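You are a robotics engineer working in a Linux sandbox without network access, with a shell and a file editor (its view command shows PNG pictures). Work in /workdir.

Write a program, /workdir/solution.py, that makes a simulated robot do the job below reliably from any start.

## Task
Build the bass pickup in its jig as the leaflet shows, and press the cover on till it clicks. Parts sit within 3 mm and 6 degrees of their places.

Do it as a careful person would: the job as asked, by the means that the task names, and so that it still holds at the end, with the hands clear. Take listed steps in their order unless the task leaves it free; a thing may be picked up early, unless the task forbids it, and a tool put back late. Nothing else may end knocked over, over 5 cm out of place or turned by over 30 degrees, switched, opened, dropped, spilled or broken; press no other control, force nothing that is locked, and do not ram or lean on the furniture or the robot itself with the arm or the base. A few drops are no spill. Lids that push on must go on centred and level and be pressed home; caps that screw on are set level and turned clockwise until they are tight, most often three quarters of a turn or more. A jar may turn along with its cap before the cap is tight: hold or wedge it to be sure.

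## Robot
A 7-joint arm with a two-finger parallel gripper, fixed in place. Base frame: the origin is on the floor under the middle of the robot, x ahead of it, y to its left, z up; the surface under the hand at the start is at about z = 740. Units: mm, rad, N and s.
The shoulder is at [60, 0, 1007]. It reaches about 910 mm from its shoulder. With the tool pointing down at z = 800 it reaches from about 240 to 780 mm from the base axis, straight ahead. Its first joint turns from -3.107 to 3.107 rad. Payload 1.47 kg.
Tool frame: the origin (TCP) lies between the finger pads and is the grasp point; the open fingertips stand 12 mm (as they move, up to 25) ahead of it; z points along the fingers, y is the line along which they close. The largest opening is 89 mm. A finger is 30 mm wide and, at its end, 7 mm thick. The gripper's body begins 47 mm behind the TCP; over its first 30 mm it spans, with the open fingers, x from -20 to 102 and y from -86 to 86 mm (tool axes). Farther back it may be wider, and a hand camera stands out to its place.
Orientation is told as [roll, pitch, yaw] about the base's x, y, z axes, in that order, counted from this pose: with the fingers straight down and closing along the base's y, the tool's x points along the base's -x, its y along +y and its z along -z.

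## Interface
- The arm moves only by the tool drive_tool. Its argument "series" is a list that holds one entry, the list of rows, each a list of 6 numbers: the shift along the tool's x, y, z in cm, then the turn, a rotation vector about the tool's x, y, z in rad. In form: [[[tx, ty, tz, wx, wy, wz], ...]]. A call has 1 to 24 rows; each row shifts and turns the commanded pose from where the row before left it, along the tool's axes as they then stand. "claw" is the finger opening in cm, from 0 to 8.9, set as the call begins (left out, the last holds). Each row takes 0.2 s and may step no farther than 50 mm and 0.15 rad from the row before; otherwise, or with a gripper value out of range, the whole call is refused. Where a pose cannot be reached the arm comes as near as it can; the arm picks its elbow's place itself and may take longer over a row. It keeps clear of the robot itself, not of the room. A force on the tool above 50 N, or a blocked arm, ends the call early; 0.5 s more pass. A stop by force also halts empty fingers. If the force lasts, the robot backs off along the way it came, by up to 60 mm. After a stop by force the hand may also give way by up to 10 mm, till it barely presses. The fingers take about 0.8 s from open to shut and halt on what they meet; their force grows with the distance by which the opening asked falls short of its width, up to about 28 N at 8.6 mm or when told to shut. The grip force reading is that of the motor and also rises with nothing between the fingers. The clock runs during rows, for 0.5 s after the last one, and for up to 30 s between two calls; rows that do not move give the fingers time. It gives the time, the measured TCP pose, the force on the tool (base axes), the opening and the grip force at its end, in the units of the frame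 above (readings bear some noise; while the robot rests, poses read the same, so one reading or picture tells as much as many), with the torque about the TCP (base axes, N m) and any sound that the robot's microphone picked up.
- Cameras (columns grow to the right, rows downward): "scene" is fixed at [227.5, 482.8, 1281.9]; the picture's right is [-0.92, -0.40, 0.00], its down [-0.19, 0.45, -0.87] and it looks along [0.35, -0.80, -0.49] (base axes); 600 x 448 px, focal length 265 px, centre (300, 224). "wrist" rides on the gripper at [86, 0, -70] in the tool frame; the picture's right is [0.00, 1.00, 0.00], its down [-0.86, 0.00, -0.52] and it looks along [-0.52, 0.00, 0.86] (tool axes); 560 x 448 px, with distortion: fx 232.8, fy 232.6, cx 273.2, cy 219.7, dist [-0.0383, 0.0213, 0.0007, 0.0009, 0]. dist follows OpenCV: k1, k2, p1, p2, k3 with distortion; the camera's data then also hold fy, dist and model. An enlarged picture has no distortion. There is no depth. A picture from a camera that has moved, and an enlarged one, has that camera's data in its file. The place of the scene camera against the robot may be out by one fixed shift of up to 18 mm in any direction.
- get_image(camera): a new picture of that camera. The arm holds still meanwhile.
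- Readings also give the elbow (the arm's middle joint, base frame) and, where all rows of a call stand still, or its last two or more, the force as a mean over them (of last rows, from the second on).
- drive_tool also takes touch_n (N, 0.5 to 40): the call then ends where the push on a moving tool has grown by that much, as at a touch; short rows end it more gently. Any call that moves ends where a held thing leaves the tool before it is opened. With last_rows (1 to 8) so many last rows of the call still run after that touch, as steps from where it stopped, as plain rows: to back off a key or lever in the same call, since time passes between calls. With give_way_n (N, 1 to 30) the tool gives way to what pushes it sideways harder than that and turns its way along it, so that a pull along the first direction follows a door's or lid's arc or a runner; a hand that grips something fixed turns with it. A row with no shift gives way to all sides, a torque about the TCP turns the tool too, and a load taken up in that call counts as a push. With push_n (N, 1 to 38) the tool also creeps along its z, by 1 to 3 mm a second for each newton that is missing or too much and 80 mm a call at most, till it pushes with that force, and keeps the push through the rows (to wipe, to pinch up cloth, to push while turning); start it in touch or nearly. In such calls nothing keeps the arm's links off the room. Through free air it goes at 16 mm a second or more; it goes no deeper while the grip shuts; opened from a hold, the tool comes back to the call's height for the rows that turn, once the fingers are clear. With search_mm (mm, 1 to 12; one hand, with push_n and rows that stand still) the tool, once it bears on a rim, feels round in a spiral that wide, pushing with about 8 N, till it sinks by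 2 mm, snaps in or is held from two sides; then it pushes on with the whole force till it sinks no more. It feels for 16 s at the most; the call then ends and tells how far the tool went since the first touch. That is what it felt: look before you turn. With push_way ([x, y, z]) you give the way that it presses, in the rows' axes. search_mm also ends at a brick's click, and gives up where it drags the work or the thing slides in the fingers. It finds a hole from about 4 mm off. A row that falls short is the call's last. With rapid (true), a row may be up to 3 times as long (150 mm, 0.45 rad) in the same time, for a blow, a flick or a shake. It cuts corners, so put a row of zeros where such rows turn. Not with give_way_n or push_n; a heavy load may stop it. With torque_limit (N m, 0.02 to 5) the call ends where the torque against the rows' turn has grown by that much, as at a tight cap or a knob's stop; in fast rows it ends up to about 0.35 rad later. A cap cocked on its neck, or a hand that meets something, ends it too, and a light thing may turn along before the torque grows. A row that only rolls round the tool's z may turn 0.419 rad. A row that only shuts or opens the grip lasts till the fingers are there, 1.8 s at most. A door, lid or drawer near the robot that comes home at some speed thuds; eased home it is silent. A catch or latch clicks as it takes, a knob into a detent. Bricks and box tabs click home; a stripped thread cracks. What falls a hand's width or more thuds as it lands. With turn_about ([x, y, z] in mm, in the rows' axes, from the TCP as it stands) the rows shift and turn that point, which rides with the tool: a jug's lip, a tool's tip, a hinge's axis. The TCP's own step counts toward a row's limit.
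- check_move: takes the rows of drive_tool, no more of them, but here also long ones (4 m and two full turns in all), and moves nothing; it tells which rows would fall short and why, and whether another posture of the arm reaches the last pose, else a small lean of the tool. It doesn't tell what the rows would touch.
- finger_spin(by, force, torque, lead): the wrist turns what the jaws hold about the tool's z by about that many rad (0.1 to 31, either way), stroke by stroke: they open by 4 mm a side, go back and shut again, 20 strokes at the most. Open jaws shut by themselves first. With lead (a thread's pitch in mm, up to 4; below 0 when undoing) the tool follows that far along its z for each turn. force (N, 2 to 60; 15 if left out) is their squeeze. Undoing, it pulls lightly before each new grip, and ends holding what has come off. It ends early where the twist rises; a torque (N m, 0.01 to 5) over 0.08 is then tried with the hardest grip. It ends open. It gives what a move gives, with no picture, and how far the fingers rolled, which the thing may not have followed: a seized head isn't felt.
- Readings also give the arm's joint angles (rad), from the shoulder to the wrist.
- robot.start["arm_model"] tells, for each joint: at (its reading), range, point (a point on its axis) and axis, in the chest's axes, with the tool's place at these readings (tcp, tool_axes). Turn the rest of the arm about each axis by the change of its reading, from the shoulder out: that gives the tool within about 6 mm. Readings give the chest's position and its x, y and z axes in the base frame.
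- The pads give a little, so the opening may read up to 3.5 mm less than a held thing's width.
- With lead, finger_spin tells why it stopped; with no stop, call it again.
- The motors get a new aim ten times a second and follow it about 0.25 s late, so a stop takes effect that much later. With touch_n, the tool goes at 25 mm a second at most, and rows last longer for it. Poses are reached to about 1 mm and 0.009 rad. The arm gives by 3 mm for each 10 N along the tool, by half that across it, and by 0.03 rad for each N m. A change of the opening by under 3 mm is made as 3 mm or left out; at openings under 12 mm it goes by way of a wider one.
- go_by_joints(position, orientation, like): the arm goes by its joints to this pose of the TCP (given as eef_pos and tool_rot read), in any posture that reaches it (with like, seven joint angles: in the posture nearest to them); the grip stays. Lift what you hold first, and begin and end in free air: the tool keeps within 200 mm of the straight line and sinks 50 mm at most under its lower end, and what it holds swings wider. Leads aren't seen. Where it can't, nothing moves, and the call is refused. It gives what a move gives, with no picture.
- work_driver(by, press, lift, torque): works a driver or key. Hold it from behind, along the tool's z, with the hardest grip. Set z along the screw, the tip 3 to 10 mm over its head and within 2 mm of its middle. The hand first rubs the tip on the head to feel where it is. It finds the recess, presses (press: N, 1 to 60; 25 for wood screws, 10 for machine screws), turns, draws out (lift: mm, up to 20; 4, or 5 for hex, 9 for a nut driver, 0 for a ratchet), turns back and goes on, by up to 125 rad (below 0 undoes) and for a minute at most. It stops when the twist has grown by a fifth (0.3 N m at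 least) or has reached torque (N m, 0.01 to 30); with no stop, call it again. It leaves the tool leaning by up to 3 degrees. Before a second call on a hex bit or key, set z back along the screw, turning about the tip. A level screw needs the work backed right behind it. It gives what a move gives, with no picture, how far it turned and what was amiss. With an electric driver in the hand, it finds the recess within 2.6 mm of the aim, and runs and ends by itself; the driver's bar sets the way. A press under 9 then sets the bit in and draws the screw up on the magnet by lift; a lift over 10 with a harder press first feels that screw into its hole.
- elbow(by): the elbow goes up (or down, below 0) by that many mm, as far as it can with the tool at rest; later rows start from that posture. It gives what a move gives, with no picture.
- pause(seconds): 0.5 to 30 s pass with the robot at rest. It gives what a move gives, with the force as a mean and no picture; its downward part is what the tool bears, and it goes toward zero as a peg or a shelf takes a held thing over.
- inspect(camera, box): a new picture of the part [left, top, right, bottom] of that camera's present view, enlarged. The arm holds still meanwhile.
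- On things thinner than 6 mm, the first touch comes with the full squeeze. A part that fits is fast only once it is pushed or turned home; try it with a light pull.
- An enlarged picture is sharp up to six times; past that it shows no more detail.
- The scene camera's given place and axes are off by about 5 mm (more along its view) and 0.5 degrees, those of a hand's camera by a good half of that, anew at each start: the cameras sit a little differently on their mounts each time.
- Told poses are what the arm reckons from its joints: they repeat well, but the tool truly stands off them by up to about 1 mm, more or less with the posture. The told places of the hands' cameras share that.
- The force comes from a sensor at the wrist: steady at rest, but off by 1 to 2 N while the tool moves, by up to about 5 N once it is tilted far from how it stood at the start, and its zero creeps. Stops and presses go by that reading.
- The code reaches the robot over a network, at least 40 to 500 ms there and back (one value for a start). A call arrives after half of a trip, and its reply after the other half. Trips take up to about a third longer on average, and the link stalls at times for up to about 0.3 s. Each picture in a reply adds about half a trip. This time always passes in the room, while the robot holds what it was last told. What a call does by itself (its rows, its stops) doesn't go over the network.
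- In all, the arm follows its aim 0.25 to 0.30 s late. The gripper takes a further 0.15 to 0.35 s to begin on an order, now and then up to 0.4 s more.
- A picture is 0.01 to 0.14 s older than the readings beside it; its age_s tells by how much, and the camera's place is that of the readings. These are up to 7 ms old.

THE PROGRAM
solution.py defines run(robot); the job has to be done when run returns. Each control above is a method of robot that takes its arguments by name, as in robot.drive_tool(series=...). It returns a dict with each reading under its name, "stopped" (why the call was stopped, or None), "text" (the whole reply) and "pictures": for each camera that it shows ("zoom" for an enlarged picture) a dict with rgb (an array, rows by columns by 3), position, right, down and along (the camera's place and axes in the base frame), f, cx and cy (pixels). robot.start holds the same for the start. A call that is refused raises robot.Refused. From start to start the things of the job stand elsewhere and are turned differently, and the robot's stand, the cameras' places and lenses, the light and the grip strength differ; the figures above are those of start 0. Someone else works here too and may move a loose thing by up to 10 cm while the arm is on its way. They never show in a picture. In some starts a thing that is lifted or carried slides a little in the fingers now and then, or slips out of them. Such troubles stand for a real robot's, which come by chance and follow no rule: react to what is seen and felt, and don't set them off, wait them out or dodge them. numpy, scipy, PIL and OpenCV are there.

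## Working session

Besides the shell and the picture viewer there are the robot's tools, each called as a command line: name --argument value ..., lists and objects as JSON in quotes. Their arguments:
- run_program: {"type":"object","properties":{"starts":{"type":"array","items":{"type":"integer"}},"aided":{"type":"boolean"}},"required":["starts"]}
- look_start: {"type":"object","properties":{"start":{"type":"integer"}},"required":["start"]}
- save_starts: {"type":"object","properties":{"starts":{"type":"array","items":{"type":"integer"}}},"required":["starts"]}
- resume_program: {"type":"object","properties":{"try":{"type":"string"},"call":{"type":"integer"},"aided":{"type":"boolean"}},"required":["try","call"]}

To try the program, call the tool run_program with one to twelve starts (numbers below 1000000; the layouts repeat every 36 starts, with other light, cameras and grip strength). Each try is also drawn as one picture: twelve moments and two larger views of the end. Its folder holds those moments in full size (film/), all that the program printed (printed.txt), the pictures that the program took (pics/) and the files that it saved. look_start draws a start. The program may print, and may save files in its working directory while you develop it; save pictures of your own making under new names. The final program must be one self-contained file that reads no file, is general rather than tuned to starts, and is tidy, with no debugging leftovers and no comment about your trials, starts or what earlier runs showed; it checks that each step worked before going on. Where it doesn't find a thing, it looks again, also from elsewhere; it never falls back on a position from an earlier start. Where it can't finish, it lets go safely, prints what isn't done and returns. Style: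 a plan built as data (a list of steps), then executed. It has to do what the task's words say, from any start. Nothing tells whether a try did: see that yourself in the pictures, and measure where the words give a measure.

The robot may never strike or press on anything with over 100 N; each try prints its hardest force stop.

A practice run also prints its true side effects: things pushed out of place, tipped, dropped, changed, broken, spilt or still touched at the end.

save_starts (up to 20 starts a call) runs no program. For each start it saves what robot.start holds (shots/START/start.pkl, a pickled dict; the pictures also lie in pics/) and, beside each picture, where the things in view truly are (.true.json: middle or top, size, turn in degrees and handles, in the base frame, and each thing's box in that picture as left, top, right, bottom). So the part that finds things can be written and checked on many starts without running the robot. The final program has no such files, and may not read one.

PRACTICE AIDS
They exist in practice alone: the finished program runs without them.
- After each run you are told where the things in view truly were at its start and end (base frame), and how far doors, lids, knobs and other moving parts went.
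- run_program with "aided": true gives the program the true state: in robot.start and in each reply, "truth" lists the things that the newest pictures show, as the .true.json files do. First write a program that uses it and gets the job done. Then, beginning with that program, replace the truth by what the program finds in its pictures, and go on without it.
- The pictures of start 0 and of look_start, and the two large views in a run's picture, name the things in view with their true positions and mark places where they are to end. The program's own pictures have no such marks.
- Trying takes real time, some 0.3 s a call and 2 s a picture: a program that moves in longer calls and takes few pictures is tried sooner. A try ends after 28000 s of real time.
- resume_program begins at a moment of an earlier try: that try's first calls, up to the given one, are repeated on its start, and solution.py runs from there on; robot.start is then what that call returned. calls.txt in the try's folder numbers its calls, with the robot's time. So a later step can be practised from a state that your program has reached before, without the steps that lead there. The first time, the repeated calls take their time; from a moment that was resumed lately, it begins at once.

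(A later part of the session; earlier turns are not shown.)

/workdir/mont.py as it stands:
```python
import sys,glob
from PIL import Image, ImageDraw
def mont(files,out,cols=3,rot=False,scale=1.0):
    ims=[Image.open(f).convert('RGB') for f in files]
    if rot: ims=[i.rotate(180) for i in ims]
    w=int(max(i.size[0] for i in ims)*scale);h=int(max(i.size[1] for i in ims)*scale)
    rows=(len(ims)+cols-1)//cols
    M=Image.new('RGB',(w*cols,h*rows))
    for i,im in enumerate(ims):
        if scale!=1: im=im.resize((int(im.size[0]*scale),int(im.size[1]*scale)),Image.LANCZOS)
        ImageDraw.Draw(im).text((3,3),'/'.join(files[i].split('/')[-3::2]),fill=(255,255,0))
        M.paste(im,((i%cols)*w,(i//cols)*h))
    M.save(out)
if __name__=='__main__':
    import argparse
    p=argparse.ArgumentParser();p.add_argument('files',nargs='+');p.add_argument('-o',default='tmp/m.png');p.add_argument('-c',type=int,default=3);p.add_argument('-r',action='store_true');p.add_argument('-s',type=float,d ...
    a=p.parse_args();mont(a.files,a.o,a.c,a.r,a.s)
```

View /workdir/tmp/m.png

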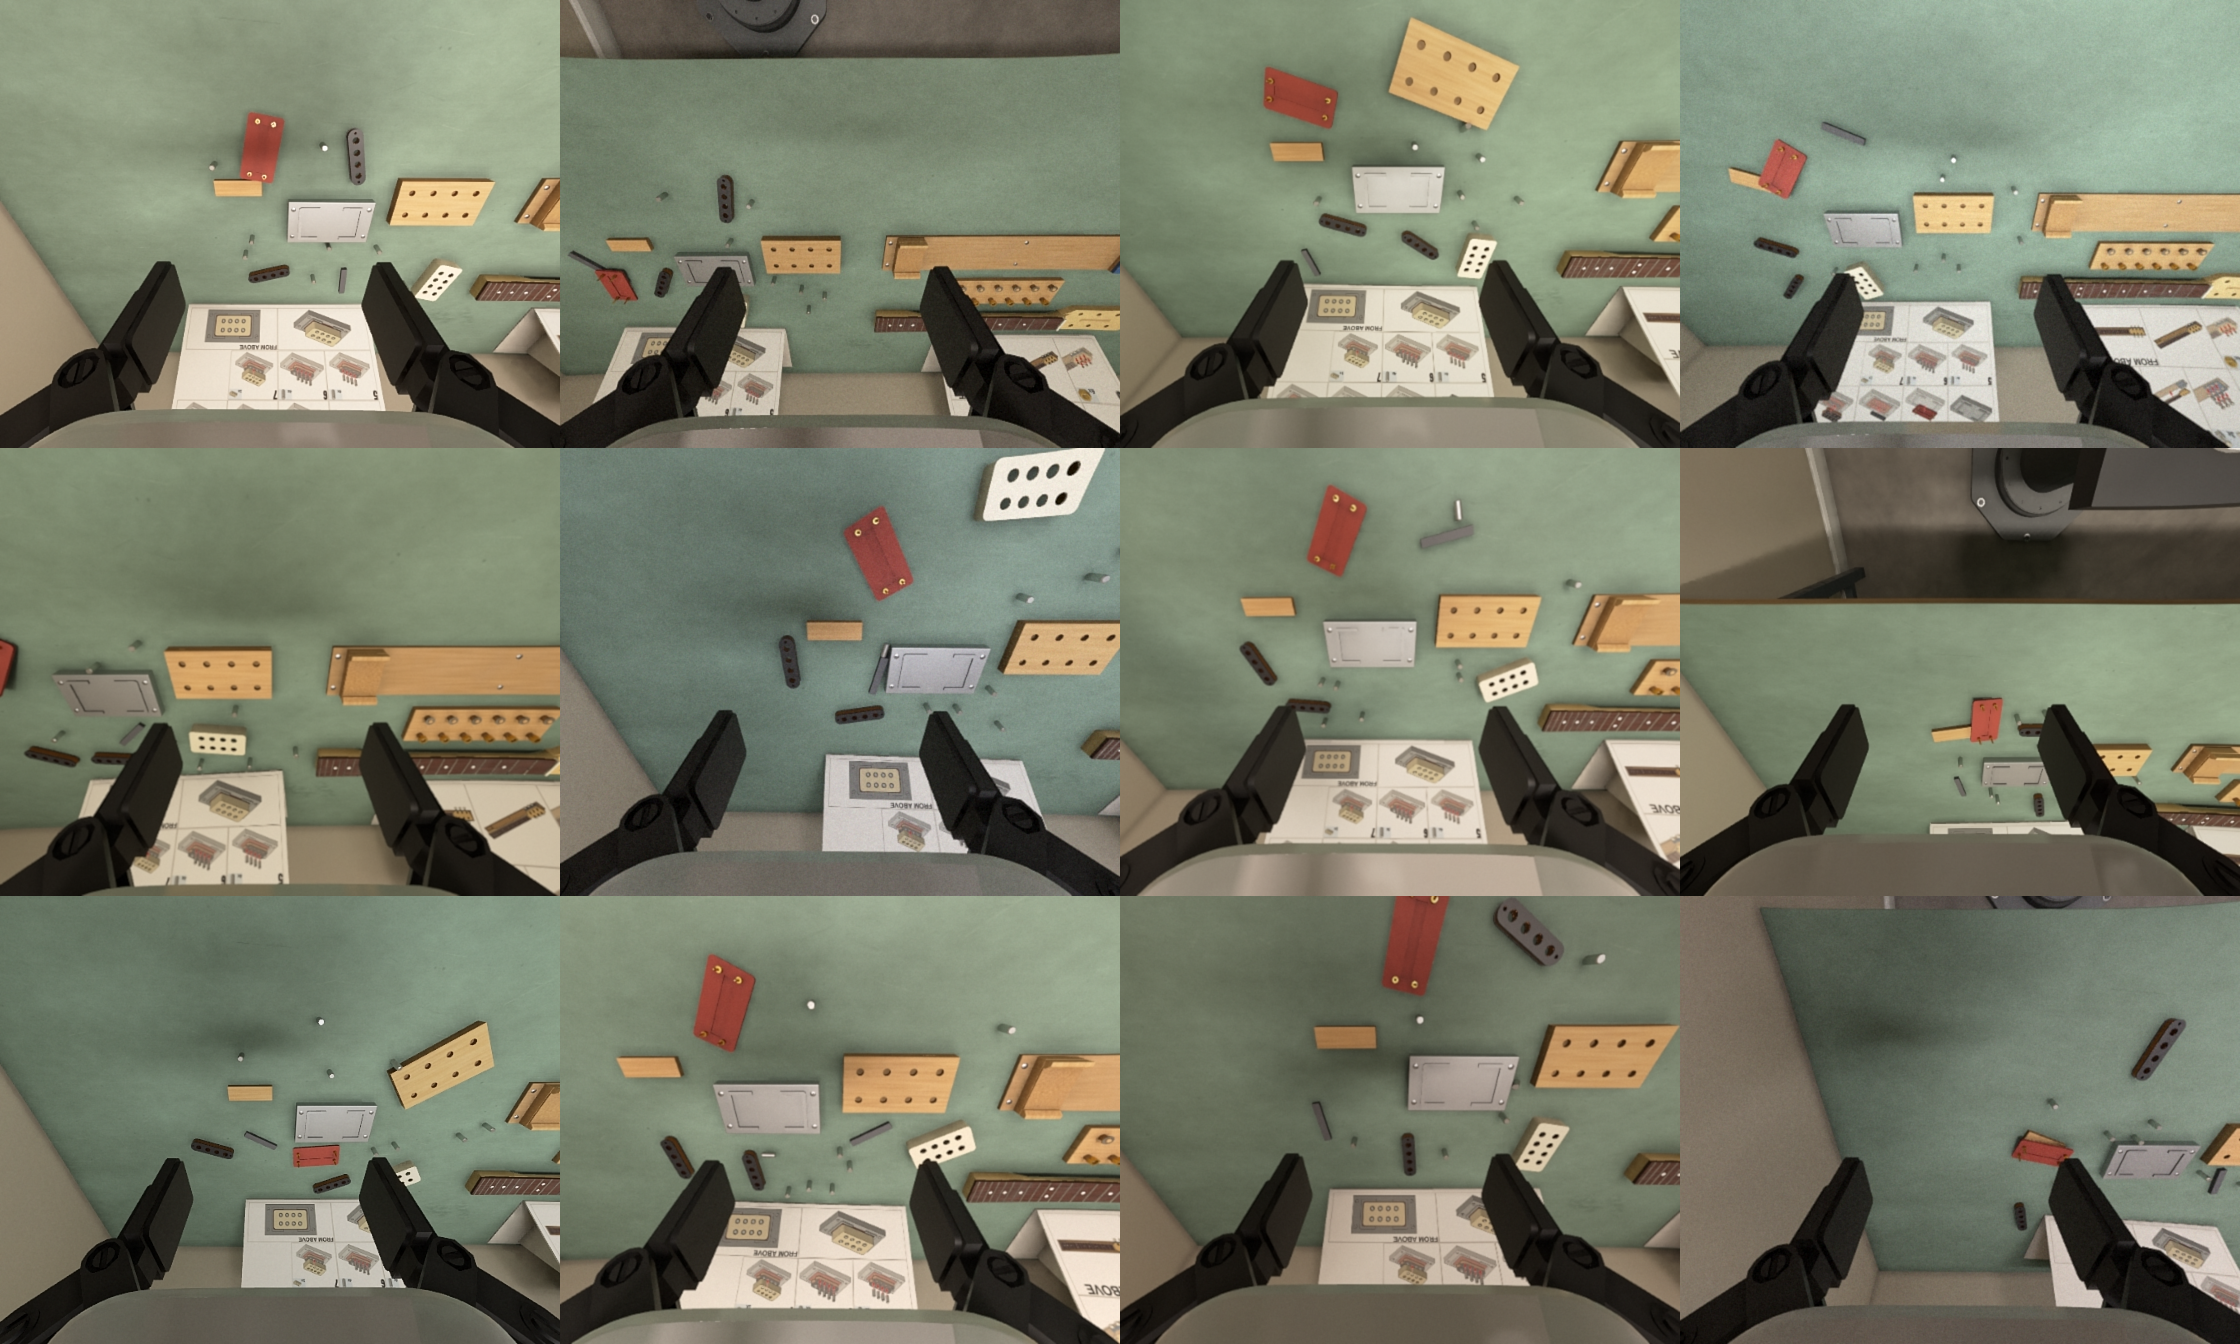

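```bash
cd /workdir; cat > base.py <<'EOF'
import numpy as np, cv2, pickle
from scipy.spatial.transform import Rotation as Rot
R0=np.diag([-1.,1,-1])
def rmat(rpy): return Rot.from_euler('xyz',rpy).as_matrix()@R0
def yawm(y,pitch=0): return rmat([0,pitch,y])
class Arm:
    def __init__(s,robot):
        s.r=robot; s.o=robot.start; s.p=np.array(robot.start['eef_pos']); s.R=rmat(robot.start['tool_rot'])
        s.yaw=robot.start['tool_rot'][2]+(0 if robot.start['joint angles'][6]>0 else 2*np.pi); s.pitch=0
    def go(s,p,yaw=None,pitch=0,step=40,still=0,**kw):
        p=np.array(p,float); yaw=s.yaw if yaw is None else yaw
        n=int(max(1,np.ceil(np.linalg.norm(p-s.p)/step),np.ceil((abs(yaw-s.yaw)+abs(pitch-s.pitch))/0.14)))
        rows=[];Rc=s.R.copy()
        for i in range(1,n+1):
            Rn=yawm(s.yaw+(yaw-s.yaw)*i/n,s.pitch+(pitch-s.pitch)*i/n)
            rows.append(list(Rc.T@(p-s.p)/n/10)+list(Rot.from_matrix(Rc.T@Rn).as_rotvec())); Rc=Rn
        rows+=[[0]*6]*still
        for i in range(0,len(rows),24):
            o=s.r.drive_tool(series=[rows[i:i+24]],**kw)
            if o['stopped']: break
        s.p,s.R,s.yaw,s.pitch,s.o=p,Rc,yaw,pitch,o
        print(p.round(1),o['eef_pos'],o['tool_rot'],o['stopped'],o['time'],o['wrist_force'],o['opening'],o['finger_force'])
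        if o['stopped']: s.p=np.array(o['eef_pos'])
        return o
def proj(c,P):
    d=np.array(P,float)-c['position']; z=d@c['along']
    return np.array([c['cx']+c['f']*(d@c['right'])/z,c['cy']+c['f']*(d@c['down'])/z])
def zoom(robot,u,w):
    h=w*0.8
    l=np.clip(u[0]-w/2,0,560-w); t=np.clip(u[1]-h/2,0,448-h)
    return robot.inspect(camera='wrist',box=[int(l),int(t),int(l+w),int(t+h)])
LOG=[]
def rec(name,o):
    LOG.append((name,{k:v for k,v in o.items()}))
def dump(): pickle.dump(LOG,open('log.pkl','wb'))
EOF
cat base.py > solution.py; cat >> solution.py <<'EOF'
def run(robot):
    a=Arm(robot)
    print(robot.check_move(series=[[[-60,0,20,0,0,0]]]))
    for name,P,w in [('plate',[388,-198,745],200),('jig',[532,-90,755],260),('coil',[425,-56,750],180),('magnet',[421,-231,746],160),('cover',[658,7,758],200),('pole',[405,85,752],95)]:
        ys=[0.4,0.4+np.pi/2,0.4+np.pi,0.4+1.5*np.pi]
        if a.yaw>np.pi: ys=ys[::-1]
        for y in ys:
            a.go(np.array(P)+[0,0,72],y,still=2)
            rec(name,zoom(robot,(273,220),w))
    print(a.o['text'])
    dump()
EOF
```

```text
(no output)
```

run_program --starts '[0]' --aided true

```text
start 0: the program ran to its end; ended at 78 s after 49 calls; force stops 0; side effects: none; picture: runs/005_start0/film.png
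truly, at the start (base frame, mm): pickup base plate middle [388.0, -198.0, 751.0], turned -122.0 degrees; ceramic bar magnet middle [421.0, -231.0, 744.0], turned -140.0 degrees; wound bass coil middle [425.0, -56.0, 746.0], turned -128.0 degrees; wound bass coil middle [598.0, -316.0, 746.0], turned 61.0 degrees; steel pole piece middle [697.0, 112.0, 751.0], turned 9.0 degrees; steel pole piece middle [405.0, 85.0, 751.0], turned 141.0 degrees; steel pole piece middle [657.0, 216.0, 751.0], turned 141.0 degrees; steel pole piece middle [390.0, 194.0, 751.0], turned -43.0 degrees; steel pole piece middle [578.0, 81.0, 751.0], turned -173.0 degrees; steel pole piece middle [712.0, -160.0, 751.0], turned 8.0 degrees; steel pole piece middle [474.0, -172.0, 751.0], turned 83.0 degrees; bass pickup cover middle [658.0, 7.0, 751.0], turned 132.0 degrees; plate rest middle [482.0, -260.0, 745.0], turned -90.0 degrees
truly, at the end (base frame, mm): pickup base plate middle [388.0, -198.0, 751.0], turned -122.0 degrees; ceramic bar magnet middle [421.0, -231.0, 744.0], turned -140.0 degrees; wound bass coil middle [425.0, -56.0, 746.0], turned -128.0 degrees; steel pole piece middle [697.0, 112.0, 751.0], turned 9.0 degrees; steel pole piece middle [405.0, 85.0, 751.0], turned 141.0 degrees; steel pole piece middle [600.0, -127.0, 751.0], turned -56.0 degrees; steel pole piece middle [657.0, 216.0, 751.0], turned 141.0 degrees; steel pole piece middle [390.0, 194.0, 751.0], turned -43.0 degrees; steel pole piece middle [578.0, 81.0, 751.0], turned -173.0 degrees; bass pickup cover middle [658.0, 7.0, 751.0], turned 132.0 degrees; pole piece stand middle [507.0, 85.0, 748.0], turned -90.0 degrees; tuner washer middle [596.0, 430.0, 761.0], turned -90.0 degrees; brass tuner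 nut middle [638.0, 430.0, 763.0], turned -90.0 degrees
.2] 89.0 0.1
[ 388. -198.  817.] [387.9, -198.0, 816.8] [0.0, 0.002, -1.17] None 13.1 [0.0, 0.1, 0.0] 89.0 0.0
[532. -90. 827.] [531.7, -90.0, 826.8] [0.0, 0.0, -1.171] None 15.2 [0.1, -0.5, -0.2] 89.0 0.1
[532. -90. 827.] [531.7, -90.4, 826.9] [0.002, 0.0, -2.738] None 18.7 [0.0, -0.3, -0.1] 89.0 0.0
[532. -90. 827.] [531.7, -90.1, 826.8] [0.002, 0.002, 1.972] None 22.3 [0.1, -0.2, -0.1] 89.0 0.1
[532. -90. 827.] [531.7, -89.5, 826.5] [-0.002, 0.004, 0.4] None 25.8 [0.1, -0.4, 0.0] 89.0 0.0
[425. -56. 822.] [424.7, -55.5, 821.0] [-0.001, 0.002, 0.401] None 27.6 [0.1, -0.2, 0.0] 89.0 0.1
[425. -56. 822.] [425.1, -55.7, 821.0] [0.002, 0.0, 1.974] None 31.1 [-0.1, -0.3, -0.2] 89.0 0.1
[425. -56. 822.] [424.4, -56.0, 821.0] [-0.002, 0.0, -2.742] None 34.6 [0.1, -0.1, -0.2] 89.0 0.0
[425. -56. 822.] [424.7, -56.0, 821.0] [0.002, 0.0, -1.173] None 38.1 [0.0, -0.2, 0.1] 89.0 0.0
[ 421. -231.  818.] [420.6, -231.1, 817.3] [0.0, 0.002, -1.171] None 40.3 [0.0, -0.2, -0.2] 89.0 0.0
[ 421. -231.  818.] [420.4, -230.7, 817.6] [0.003, -0.002, -2.742] None 43.8 [0.2, -0.3, -0.2] 89.0 0.0
[ 421. -231.  818.] [420.5, -231.0, 817.6] [0.002, 0.003, 1.974] None 47.3 [0.1, -0.2, -0.1] 89.0 0.1
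[ 421. -231.  818.] [420.5, -231.1, 817.6] [-0.005, 0.003, 0.401] None 50.9 [0.1, -0.1, 0.0] 89.0 0.1
[658.   7. 830.] [657.6, 8.1, 828.7] [0.002, -0.002, 0.401] None 53.8 [0.2, 0.1, -0.4] 89.0 0.2
[658.   7. 830.] [657.4, 7.2, 829.5] [0.0, 0.002, 1.969] None 57.3 [0.2, -0.1, -0.1] 89.0 0.0
[658.   7. 830.] [657.9, 7.7, 829.5] [0.002, 0.0, -2.74] None 60.9 [0.1, 0.0, -0.1] 89.0 0.0
[658.   7. 830.] [658.1, 7.3, 829.4] [-0.002, -0.002, -1.173] None 64.6 [0.0, 0.0, -0.2] 89.0 0.0
[405.  85. 824.] [404.0, 84.6, 822.4] [0.0, -0.003, -1.173] None 67.1 [0.1, -0.2, -0.1] 89.0 0.1
[405.  85. 824.] [404.5, 84.5, 822.7] [0.004, -0.004, -2.737] None 70.7 [0.1, -0.2, -0.1] 89.0 0.1
[405.  85. 824.] [404.6, 84.7, 822.4] [0.0, 0.005, 1.974] None 74.2 [0.1, 0.0, 0.0] 89.0 0.0
[405.  85. 824.] [404.5, 84.5, 822.3] [-0.004, 0.0, 0.401] None 77.7 [0.2, -0.1, 0.0] 89.0 0.1
time: 77.7
eef_pos: [404.5, 84.5, 822.3]
tool_rot: [-0.004, 0.0, 0.401]
wrist_force: [0.2, -0.1, 0.0]
mean force: [0.05, -0.1, -0.01]
torque: [0.02, 0.03, 0.0]
opening: 89.0
finger_force: 0.1
joint angles: [0.115, -0.119, 0.129, 2.646, 0.023, 0.614, 2.967]
elbow: [75.8, 8.8, 1303.9]
joints allow a turn about the tool's z of: [0.0, -6.109]
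chest position: [0.0, 0.1, 1007.1]
chest axes: [[1.0, 0.0, 0.0], [0.0, 1.0, 0.0], [0.0, 0.0, 1.0]]
```

```bash
cd /workdir; head -8 runs/005_start0/printed.txt; ls runs/005_start0; F=($(ls runs/005_start0/pics/*zoom.png)); python3 mont.py -c 4 -o tmp/a.png ${F[@]:0:12};  python3 mont.py -c 4 -o tmp/b.png ${F[@]:12:12}
```

```text
{'stopped': None, 'text': 'would fall short: row 1 (row 1: the arm is stretched; short by 226.0 mm and 0.0 rad; no clear posture reaches the last pose from here)', 'would fall short': 'row 1 (row 1: the arm is stretched; short by 226.0 mm and 0.0 rad; no clear posture reaches the last pose from here)', 'truth': [{'name': 'pickup base plate', 'centre': [388.0, -198.0, 751.0], 'size': [100.0, 54.0, 22.0], 'yaw': -122.0, 'tilt': 0, 'foot_top_z': [740.0, 761.0]}, {'name': 'ceramic bar magnet', 'centre': [421.0, -231.0, 744.0], 'size': [72.0, 12.0, 8.0], 'yaw': -140.0, 'tilt': 0, 'foot_top_z': [740.0, 748.0]}, {'name': 'wound bass coil', 'centre': [425.0, -56.0, 746.0], 'size': [90.0, 22.0, 13.0], 'yaw': -128.0, 'tilt': 0, 'foot_top_z': [740.0, 753.0]}, {'name': 'wound bass coil', 'centre': [598.0, -316.0, 746.0], 'size': [90.0, 22.0, 13.0], 'yaw': 61.0, 'tilt': 0, 'foot_top_z': [740.0, 753.0]}, {'name': 'steel pole piece', 'centre': [697.0, 112.0, 751.0], 'size': [10.0, 10.0, 23.0], 'yaw': 9.0, 'tilt': 0, 'foot_top_z': [740.0, 763.0]}, {'name': 'steel pole piece', 'centre': [405.0, 85.0, 751.0], 'size': [10.0, 10.0, 23.0], 'yaw': 141.0, 'tilt': 0, 'foot_top_z': [740.0, 763.0]}, {'name': 'steel pole piece', 'centre': [657.0, 216.0, 751.0], 'size': [10.0, 10.0, 23.0], 'yaw': 141.0, 'tilt': 0, 'foot_top_z': [740.0, 763.0]}, {'name': 'steel pole piece', 'centre': [390.0, 194.0, 751.0], 'size': [10.0, 10.0, 23.0], 'yaw': -43.0, 'tilt': 0, 'foot_top_z':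 [740.0, 763.0]}, {'name': 'steel pole piece', 'centre': [578.0, 81.0, 751.0], 'size': [10.0, 10.0, 23.0], 'yaw': -173.0, 'tilt': 0, 'foot_top_z': [740.0, 763.0]}, {'name': 'steel pole piece', 'centre': [712.0, -160.0, 751.0], 'size': [10.0, 10.0, 23.0], 'yaw': 8.0, 'tilt': 0, 'foot_top_z': [740.0, 763.0]}, {'name': 'steel pole piece', 'centre': [474.0, -172.0, 751.0], 'size': [10.0, 10.0, 23.0], 'yaw': 83.0, 'tilt': 0, 'foot_top_z': [740.0, 763.0]}, {'name': 'bass pickup cover', 'centre': [658.0, 7.0, 751.0], 'size': [98.0, 52.0, 22.0], 'yaw': 132.0, 'tilt': 0, 'foot_top_z': [740.0, 762.0]}, {'name': 'plate rest', 'centre': [482.0, -260.0, 745.0], 'size': [80.0, 28.0, 10.0], 'yaw': -90.0, 'tilt': 0, 'foot_top_z': [740.0, 750.0]}], 'pictures': {}}
[ 388. -198.  817.] [387.9, -197.6, 816.5] [-0.005, -0.002, 0.399] None 2.5 [-0.1, -0.1, 0.0] 89.0 0.0
[ 388. -198.  817.] [387.7, -197.9, 816.7] [0.002, 0.0, 1.969] None 6.0 [0.2, -0.2, 0.0] 89.0 0.1
[ 388. -198.  817.] [387.7, -198.0, 816.7] [-0.003, 0.0, -2.74] None 9.6 [-0.1, -0.2, -0.2] 89.0 0.1
[ 388. -198.  817.] [387.9, -198.0, 816.8] [0.0, 0.002, -1.17] None 13.1 [0.0, 0.1, 0.0] 89.0 0.0
[532. -90. 827.] [531.7, -90.0, 826.8] [0.0, 0.0, -1.171] None 15.2 [0.1, -0.5, -0.2] 89.0 0.1
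[532. -90. 827.] [531.7, -90.4, 826.9] [0.002, 0.0, -2.738] None 18.7 [0.0, -0.3, -0.1] 89.0 0.0
[532. -90. 827.] [531.7, -90.1, 826.8] [0.002, 0.002, 1.972] None 22.3 [0.1, -0.2, -0.1] 89.0 0.1
calls.txt
film
film.png
log.pkl
pics
printed.txt
solution.py
```

View /workdir/tmp/a.png

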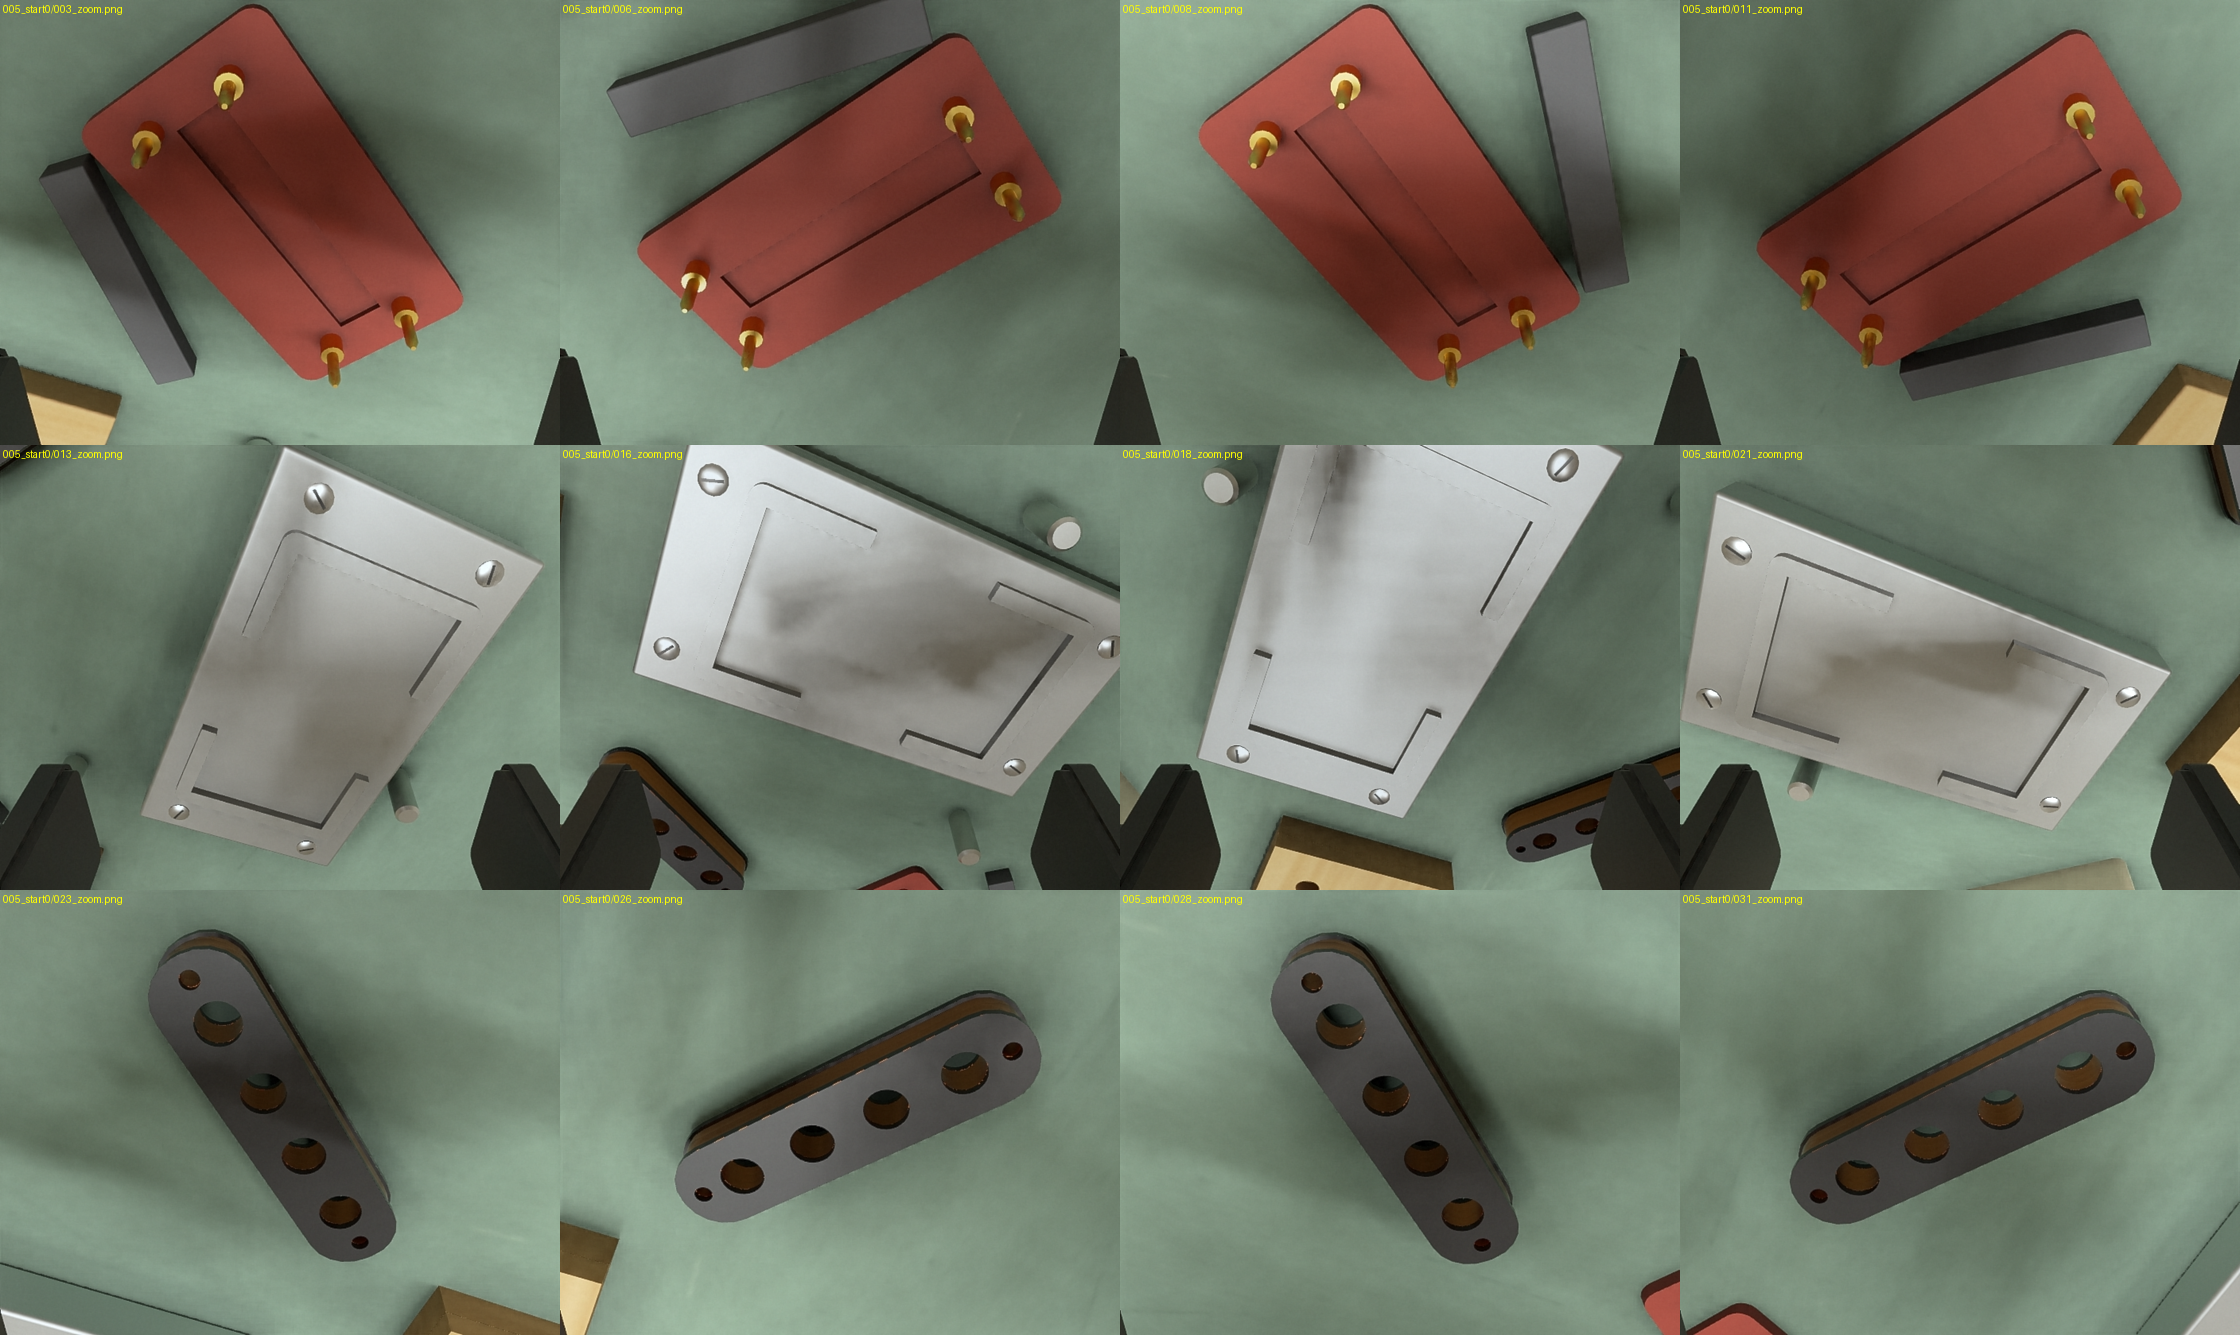

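View /workdir/tmp/b.png

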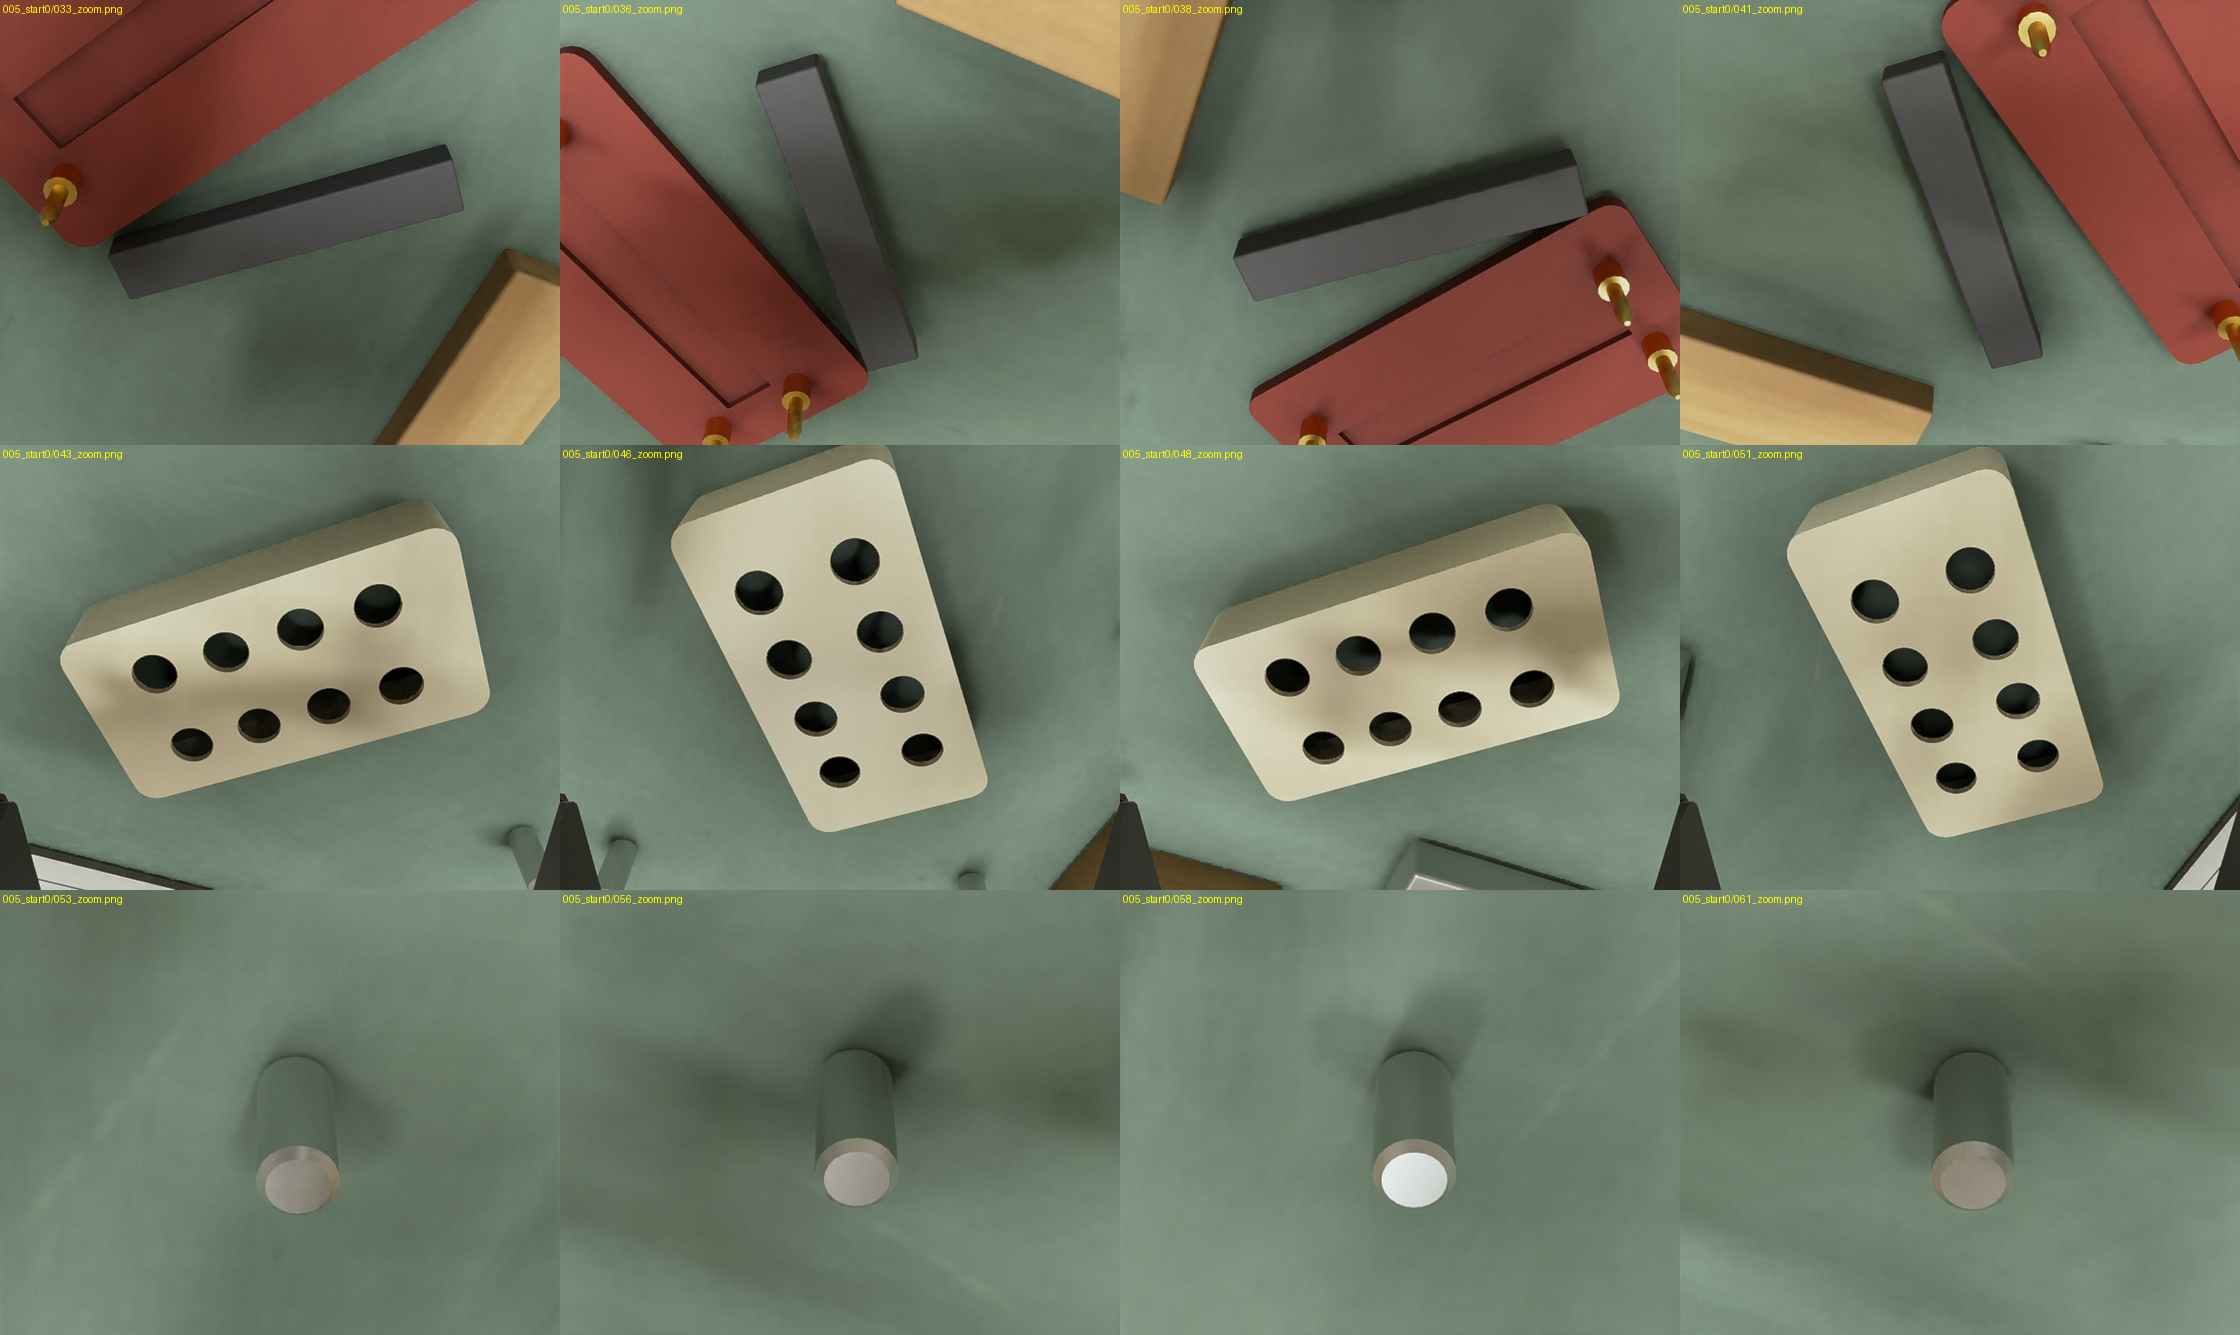

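```bash
cd /workdir; cat > t1.py <<'EOF'
import pickle,numpy as np
from base import *
np.set_printoptions(precision=3,suppress=True,linewidth=150)
L=pickle.load(open('runs/005_start0/log.pkl','rb'))
print(L[0][1].keys()); print(L[0][1]['text'])
for n,o in L:
    c=o['pictures']['zoom']
    Rc=np.array([c['right'],c['down'],c['along']]).T
    if 'eef_pos' in o:
        R=rmat(o['tool_rot'])
        print(n,R.T@(c['position']-o['eef_pos']),Rot.from_matrix(R.T@Rc).as_rotvec(),c['f'],c['cx'],c['cy'],c['rgb'].shape)
    else: print(n,c['position'],c['f'],c['cx'],c['cy'],c['rgb'].shape)
EOF
python3 t1.py
```

```text
dict_keys(['stopped', 'text', '2.75 times; it has an f, cx and cy of its own', 'truth', 'pictures'])
2.75 times; it has an f, cx and cy of its own
plate [ 307.6 -232.   885.6] 640.6 280.9 222.1 (445, 560, 3)
plate [ 420.6 -278.7  885.7] 640.6 280.9 222.1 (445, 560, 3)
plate [ 466.8 -165.5  885.6] 640.6 280.9 222.1 (445, 560, 3)
plate [ 353.8 -119.9  886.2] 640.6 280.9 222.1 (445, 560, 3)
jig [497.4 -11.6 896. ] 490.4 280.9 222.4 (445, 560, 3)
jig [610.5 -57.6 896.1] 490.4 280.9 222.4 (445, 560, 3)
jig [ 564.9 -170.   896.1] 490.4 280.9 222.4 (445, 560, 3)
jig [ 451.8 -123.8  895.9] 490.4 280.9 222.4 (445, 560, 3)
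coil [344.8 -90.1 890.6] 712.8 280.9 222.0 (445, 560, 3)
coil [ 458.5 -136.5  890. ] 712.8 280.9 222.0 (445, 560, 3)
coil [503.4 -24.  890.3] 712.8 280.9 222.0 (445, 560, 3)
coil [390.8  22.1 890.2] 712.8 280.9 222.0 (445, 560, 3)
magnet [ 386.7 -152.9  886.6] 802.9 280.9 221.7 (445, 560, 3)
magnet [ 499.6 -198.3  886.6] 802.9 280.9 221.7 (445, 560, 3)
magnet [ 453.8 -311.2  886.9] 802.9 280.9 221.7 (445, 560, 3)
magnet [ 341.1 -265.8  887. ] 802.9 280.9 221.7 (445, 560, 3)
cover [577.8 -26.6 897.8] 640.6 280.9 222.1 (445, 560, 3)
cover [690.3 -73.3 898.9] 640.6 280.9 222.1 (445, 560, 3)
cover [736.6  40.3 898.2] 640.6 280.9 222.1 (445, 560, 3)
cover [624.   86.  898.2] 640.6 280.9 222.1 (445, 560, 3)
pole [370.2 163.3 891.2] 1359.1 284.3 220.9 (445, 560, 3)
pole [483.4 118.1 891.4] 1359.1 284.3 220.9 (445, 560, 3)
pole [437.9   4.4 892.1] 1359.1 284.3 220.9 (445, 560, 3)
pole [324.3  50.  891.3] 1359.1 284.3 220.9 (445, 560, 3)
```

```bash
cd /workdir; cat > t1.py <<'EOF'
import pickle,numpy as np
from base import *
np.set_printoptions(precision=4,suppress=True,linewidth=150)
A=[]
for i in range(36):
    o=pickle.load(open(f'shots/{i}/start.pkl','rb'))
    c=o['pictures']['wrist']
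    Rc=np.array([c['right'],c['down'],c['along']]).T
    R=rmat(o['tool_rot'])
    A.append(np.r_[R.T@(c['position']-o['eef_pos']),(R.T@Rc).T.ravel()])
    if i<8: print(A[-1],o['tool_rot'])
A=np.array(A);print(A.mean(0));print(A.std(0))
EOF
python3 t1.py
```

```text
[ 86.6814  -1.1025 -69.1562   0.001    1.       0.0014  -0.8549   0.0016  -0.5187  -0.5187  -0.0007   0.8549] [0.002, 0.004, 0.003]
[ 87.501    0.425  -69.1     -0.0003   1.       0.0012  -0.8558   0.0004  -0.5173  -0.5173  -0.0012   0.8558] [0.0, 0.0, -0.002]
[ 85.9022   0.8894 -69.4019   0.0023   1.      -0.0014  -0.8555   0.0013  -0.5178  -0.5178   0.0024   0.8555] [-0.002, 0.0, -0.002]
[ 86.7978   1.1736 -69.4     -0.0005   1.      -0.0003  -0.8563  -0.0006  -0.5165  -0.5165  -0.       0.8563] [0.0, 0.0, 0.002]
[ 84.8309   0.7616 -69.1865  -0.0015   1.      -0.0008  -0.8558  -0.0016  -0.5173  -0.5173   0.       0.8558] [-0.002, -0.001, 0.0]
[ 85.9591  -0.9722 -69.6721   0.0005   1.       0.0002  -0.8559   0.0005  -0.517   -0.517    0.       0.8559] [0.0, -0.002, -0.002]
[ 86.9     -0.7612 -69.4017   0.0019   1.       0.0016  -0.8561   0.0024  -0.5168  -0.5168  -0.0004   0.8561] [0.002, 0.0, 0.0]
[ 85.199   -0.5704 -69.3      0.0001   1.       0.001   -0.857    0.0006  -0.5153  -0.5153  -0.0009   0.857 ] [0.0, 0.0, -0.002]
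[ 86.1679   0.1139 -69.2397   0.0002   1.       0.0004  -0.8558   0.0003  -0.5173  -0.5173  -0.0002   0.8558]
[0.7936 0.8255 0.1641 0.0009 0.     0.0011 0.0005 0.001  0.0008 0.0008 0.001  0.0005]
```

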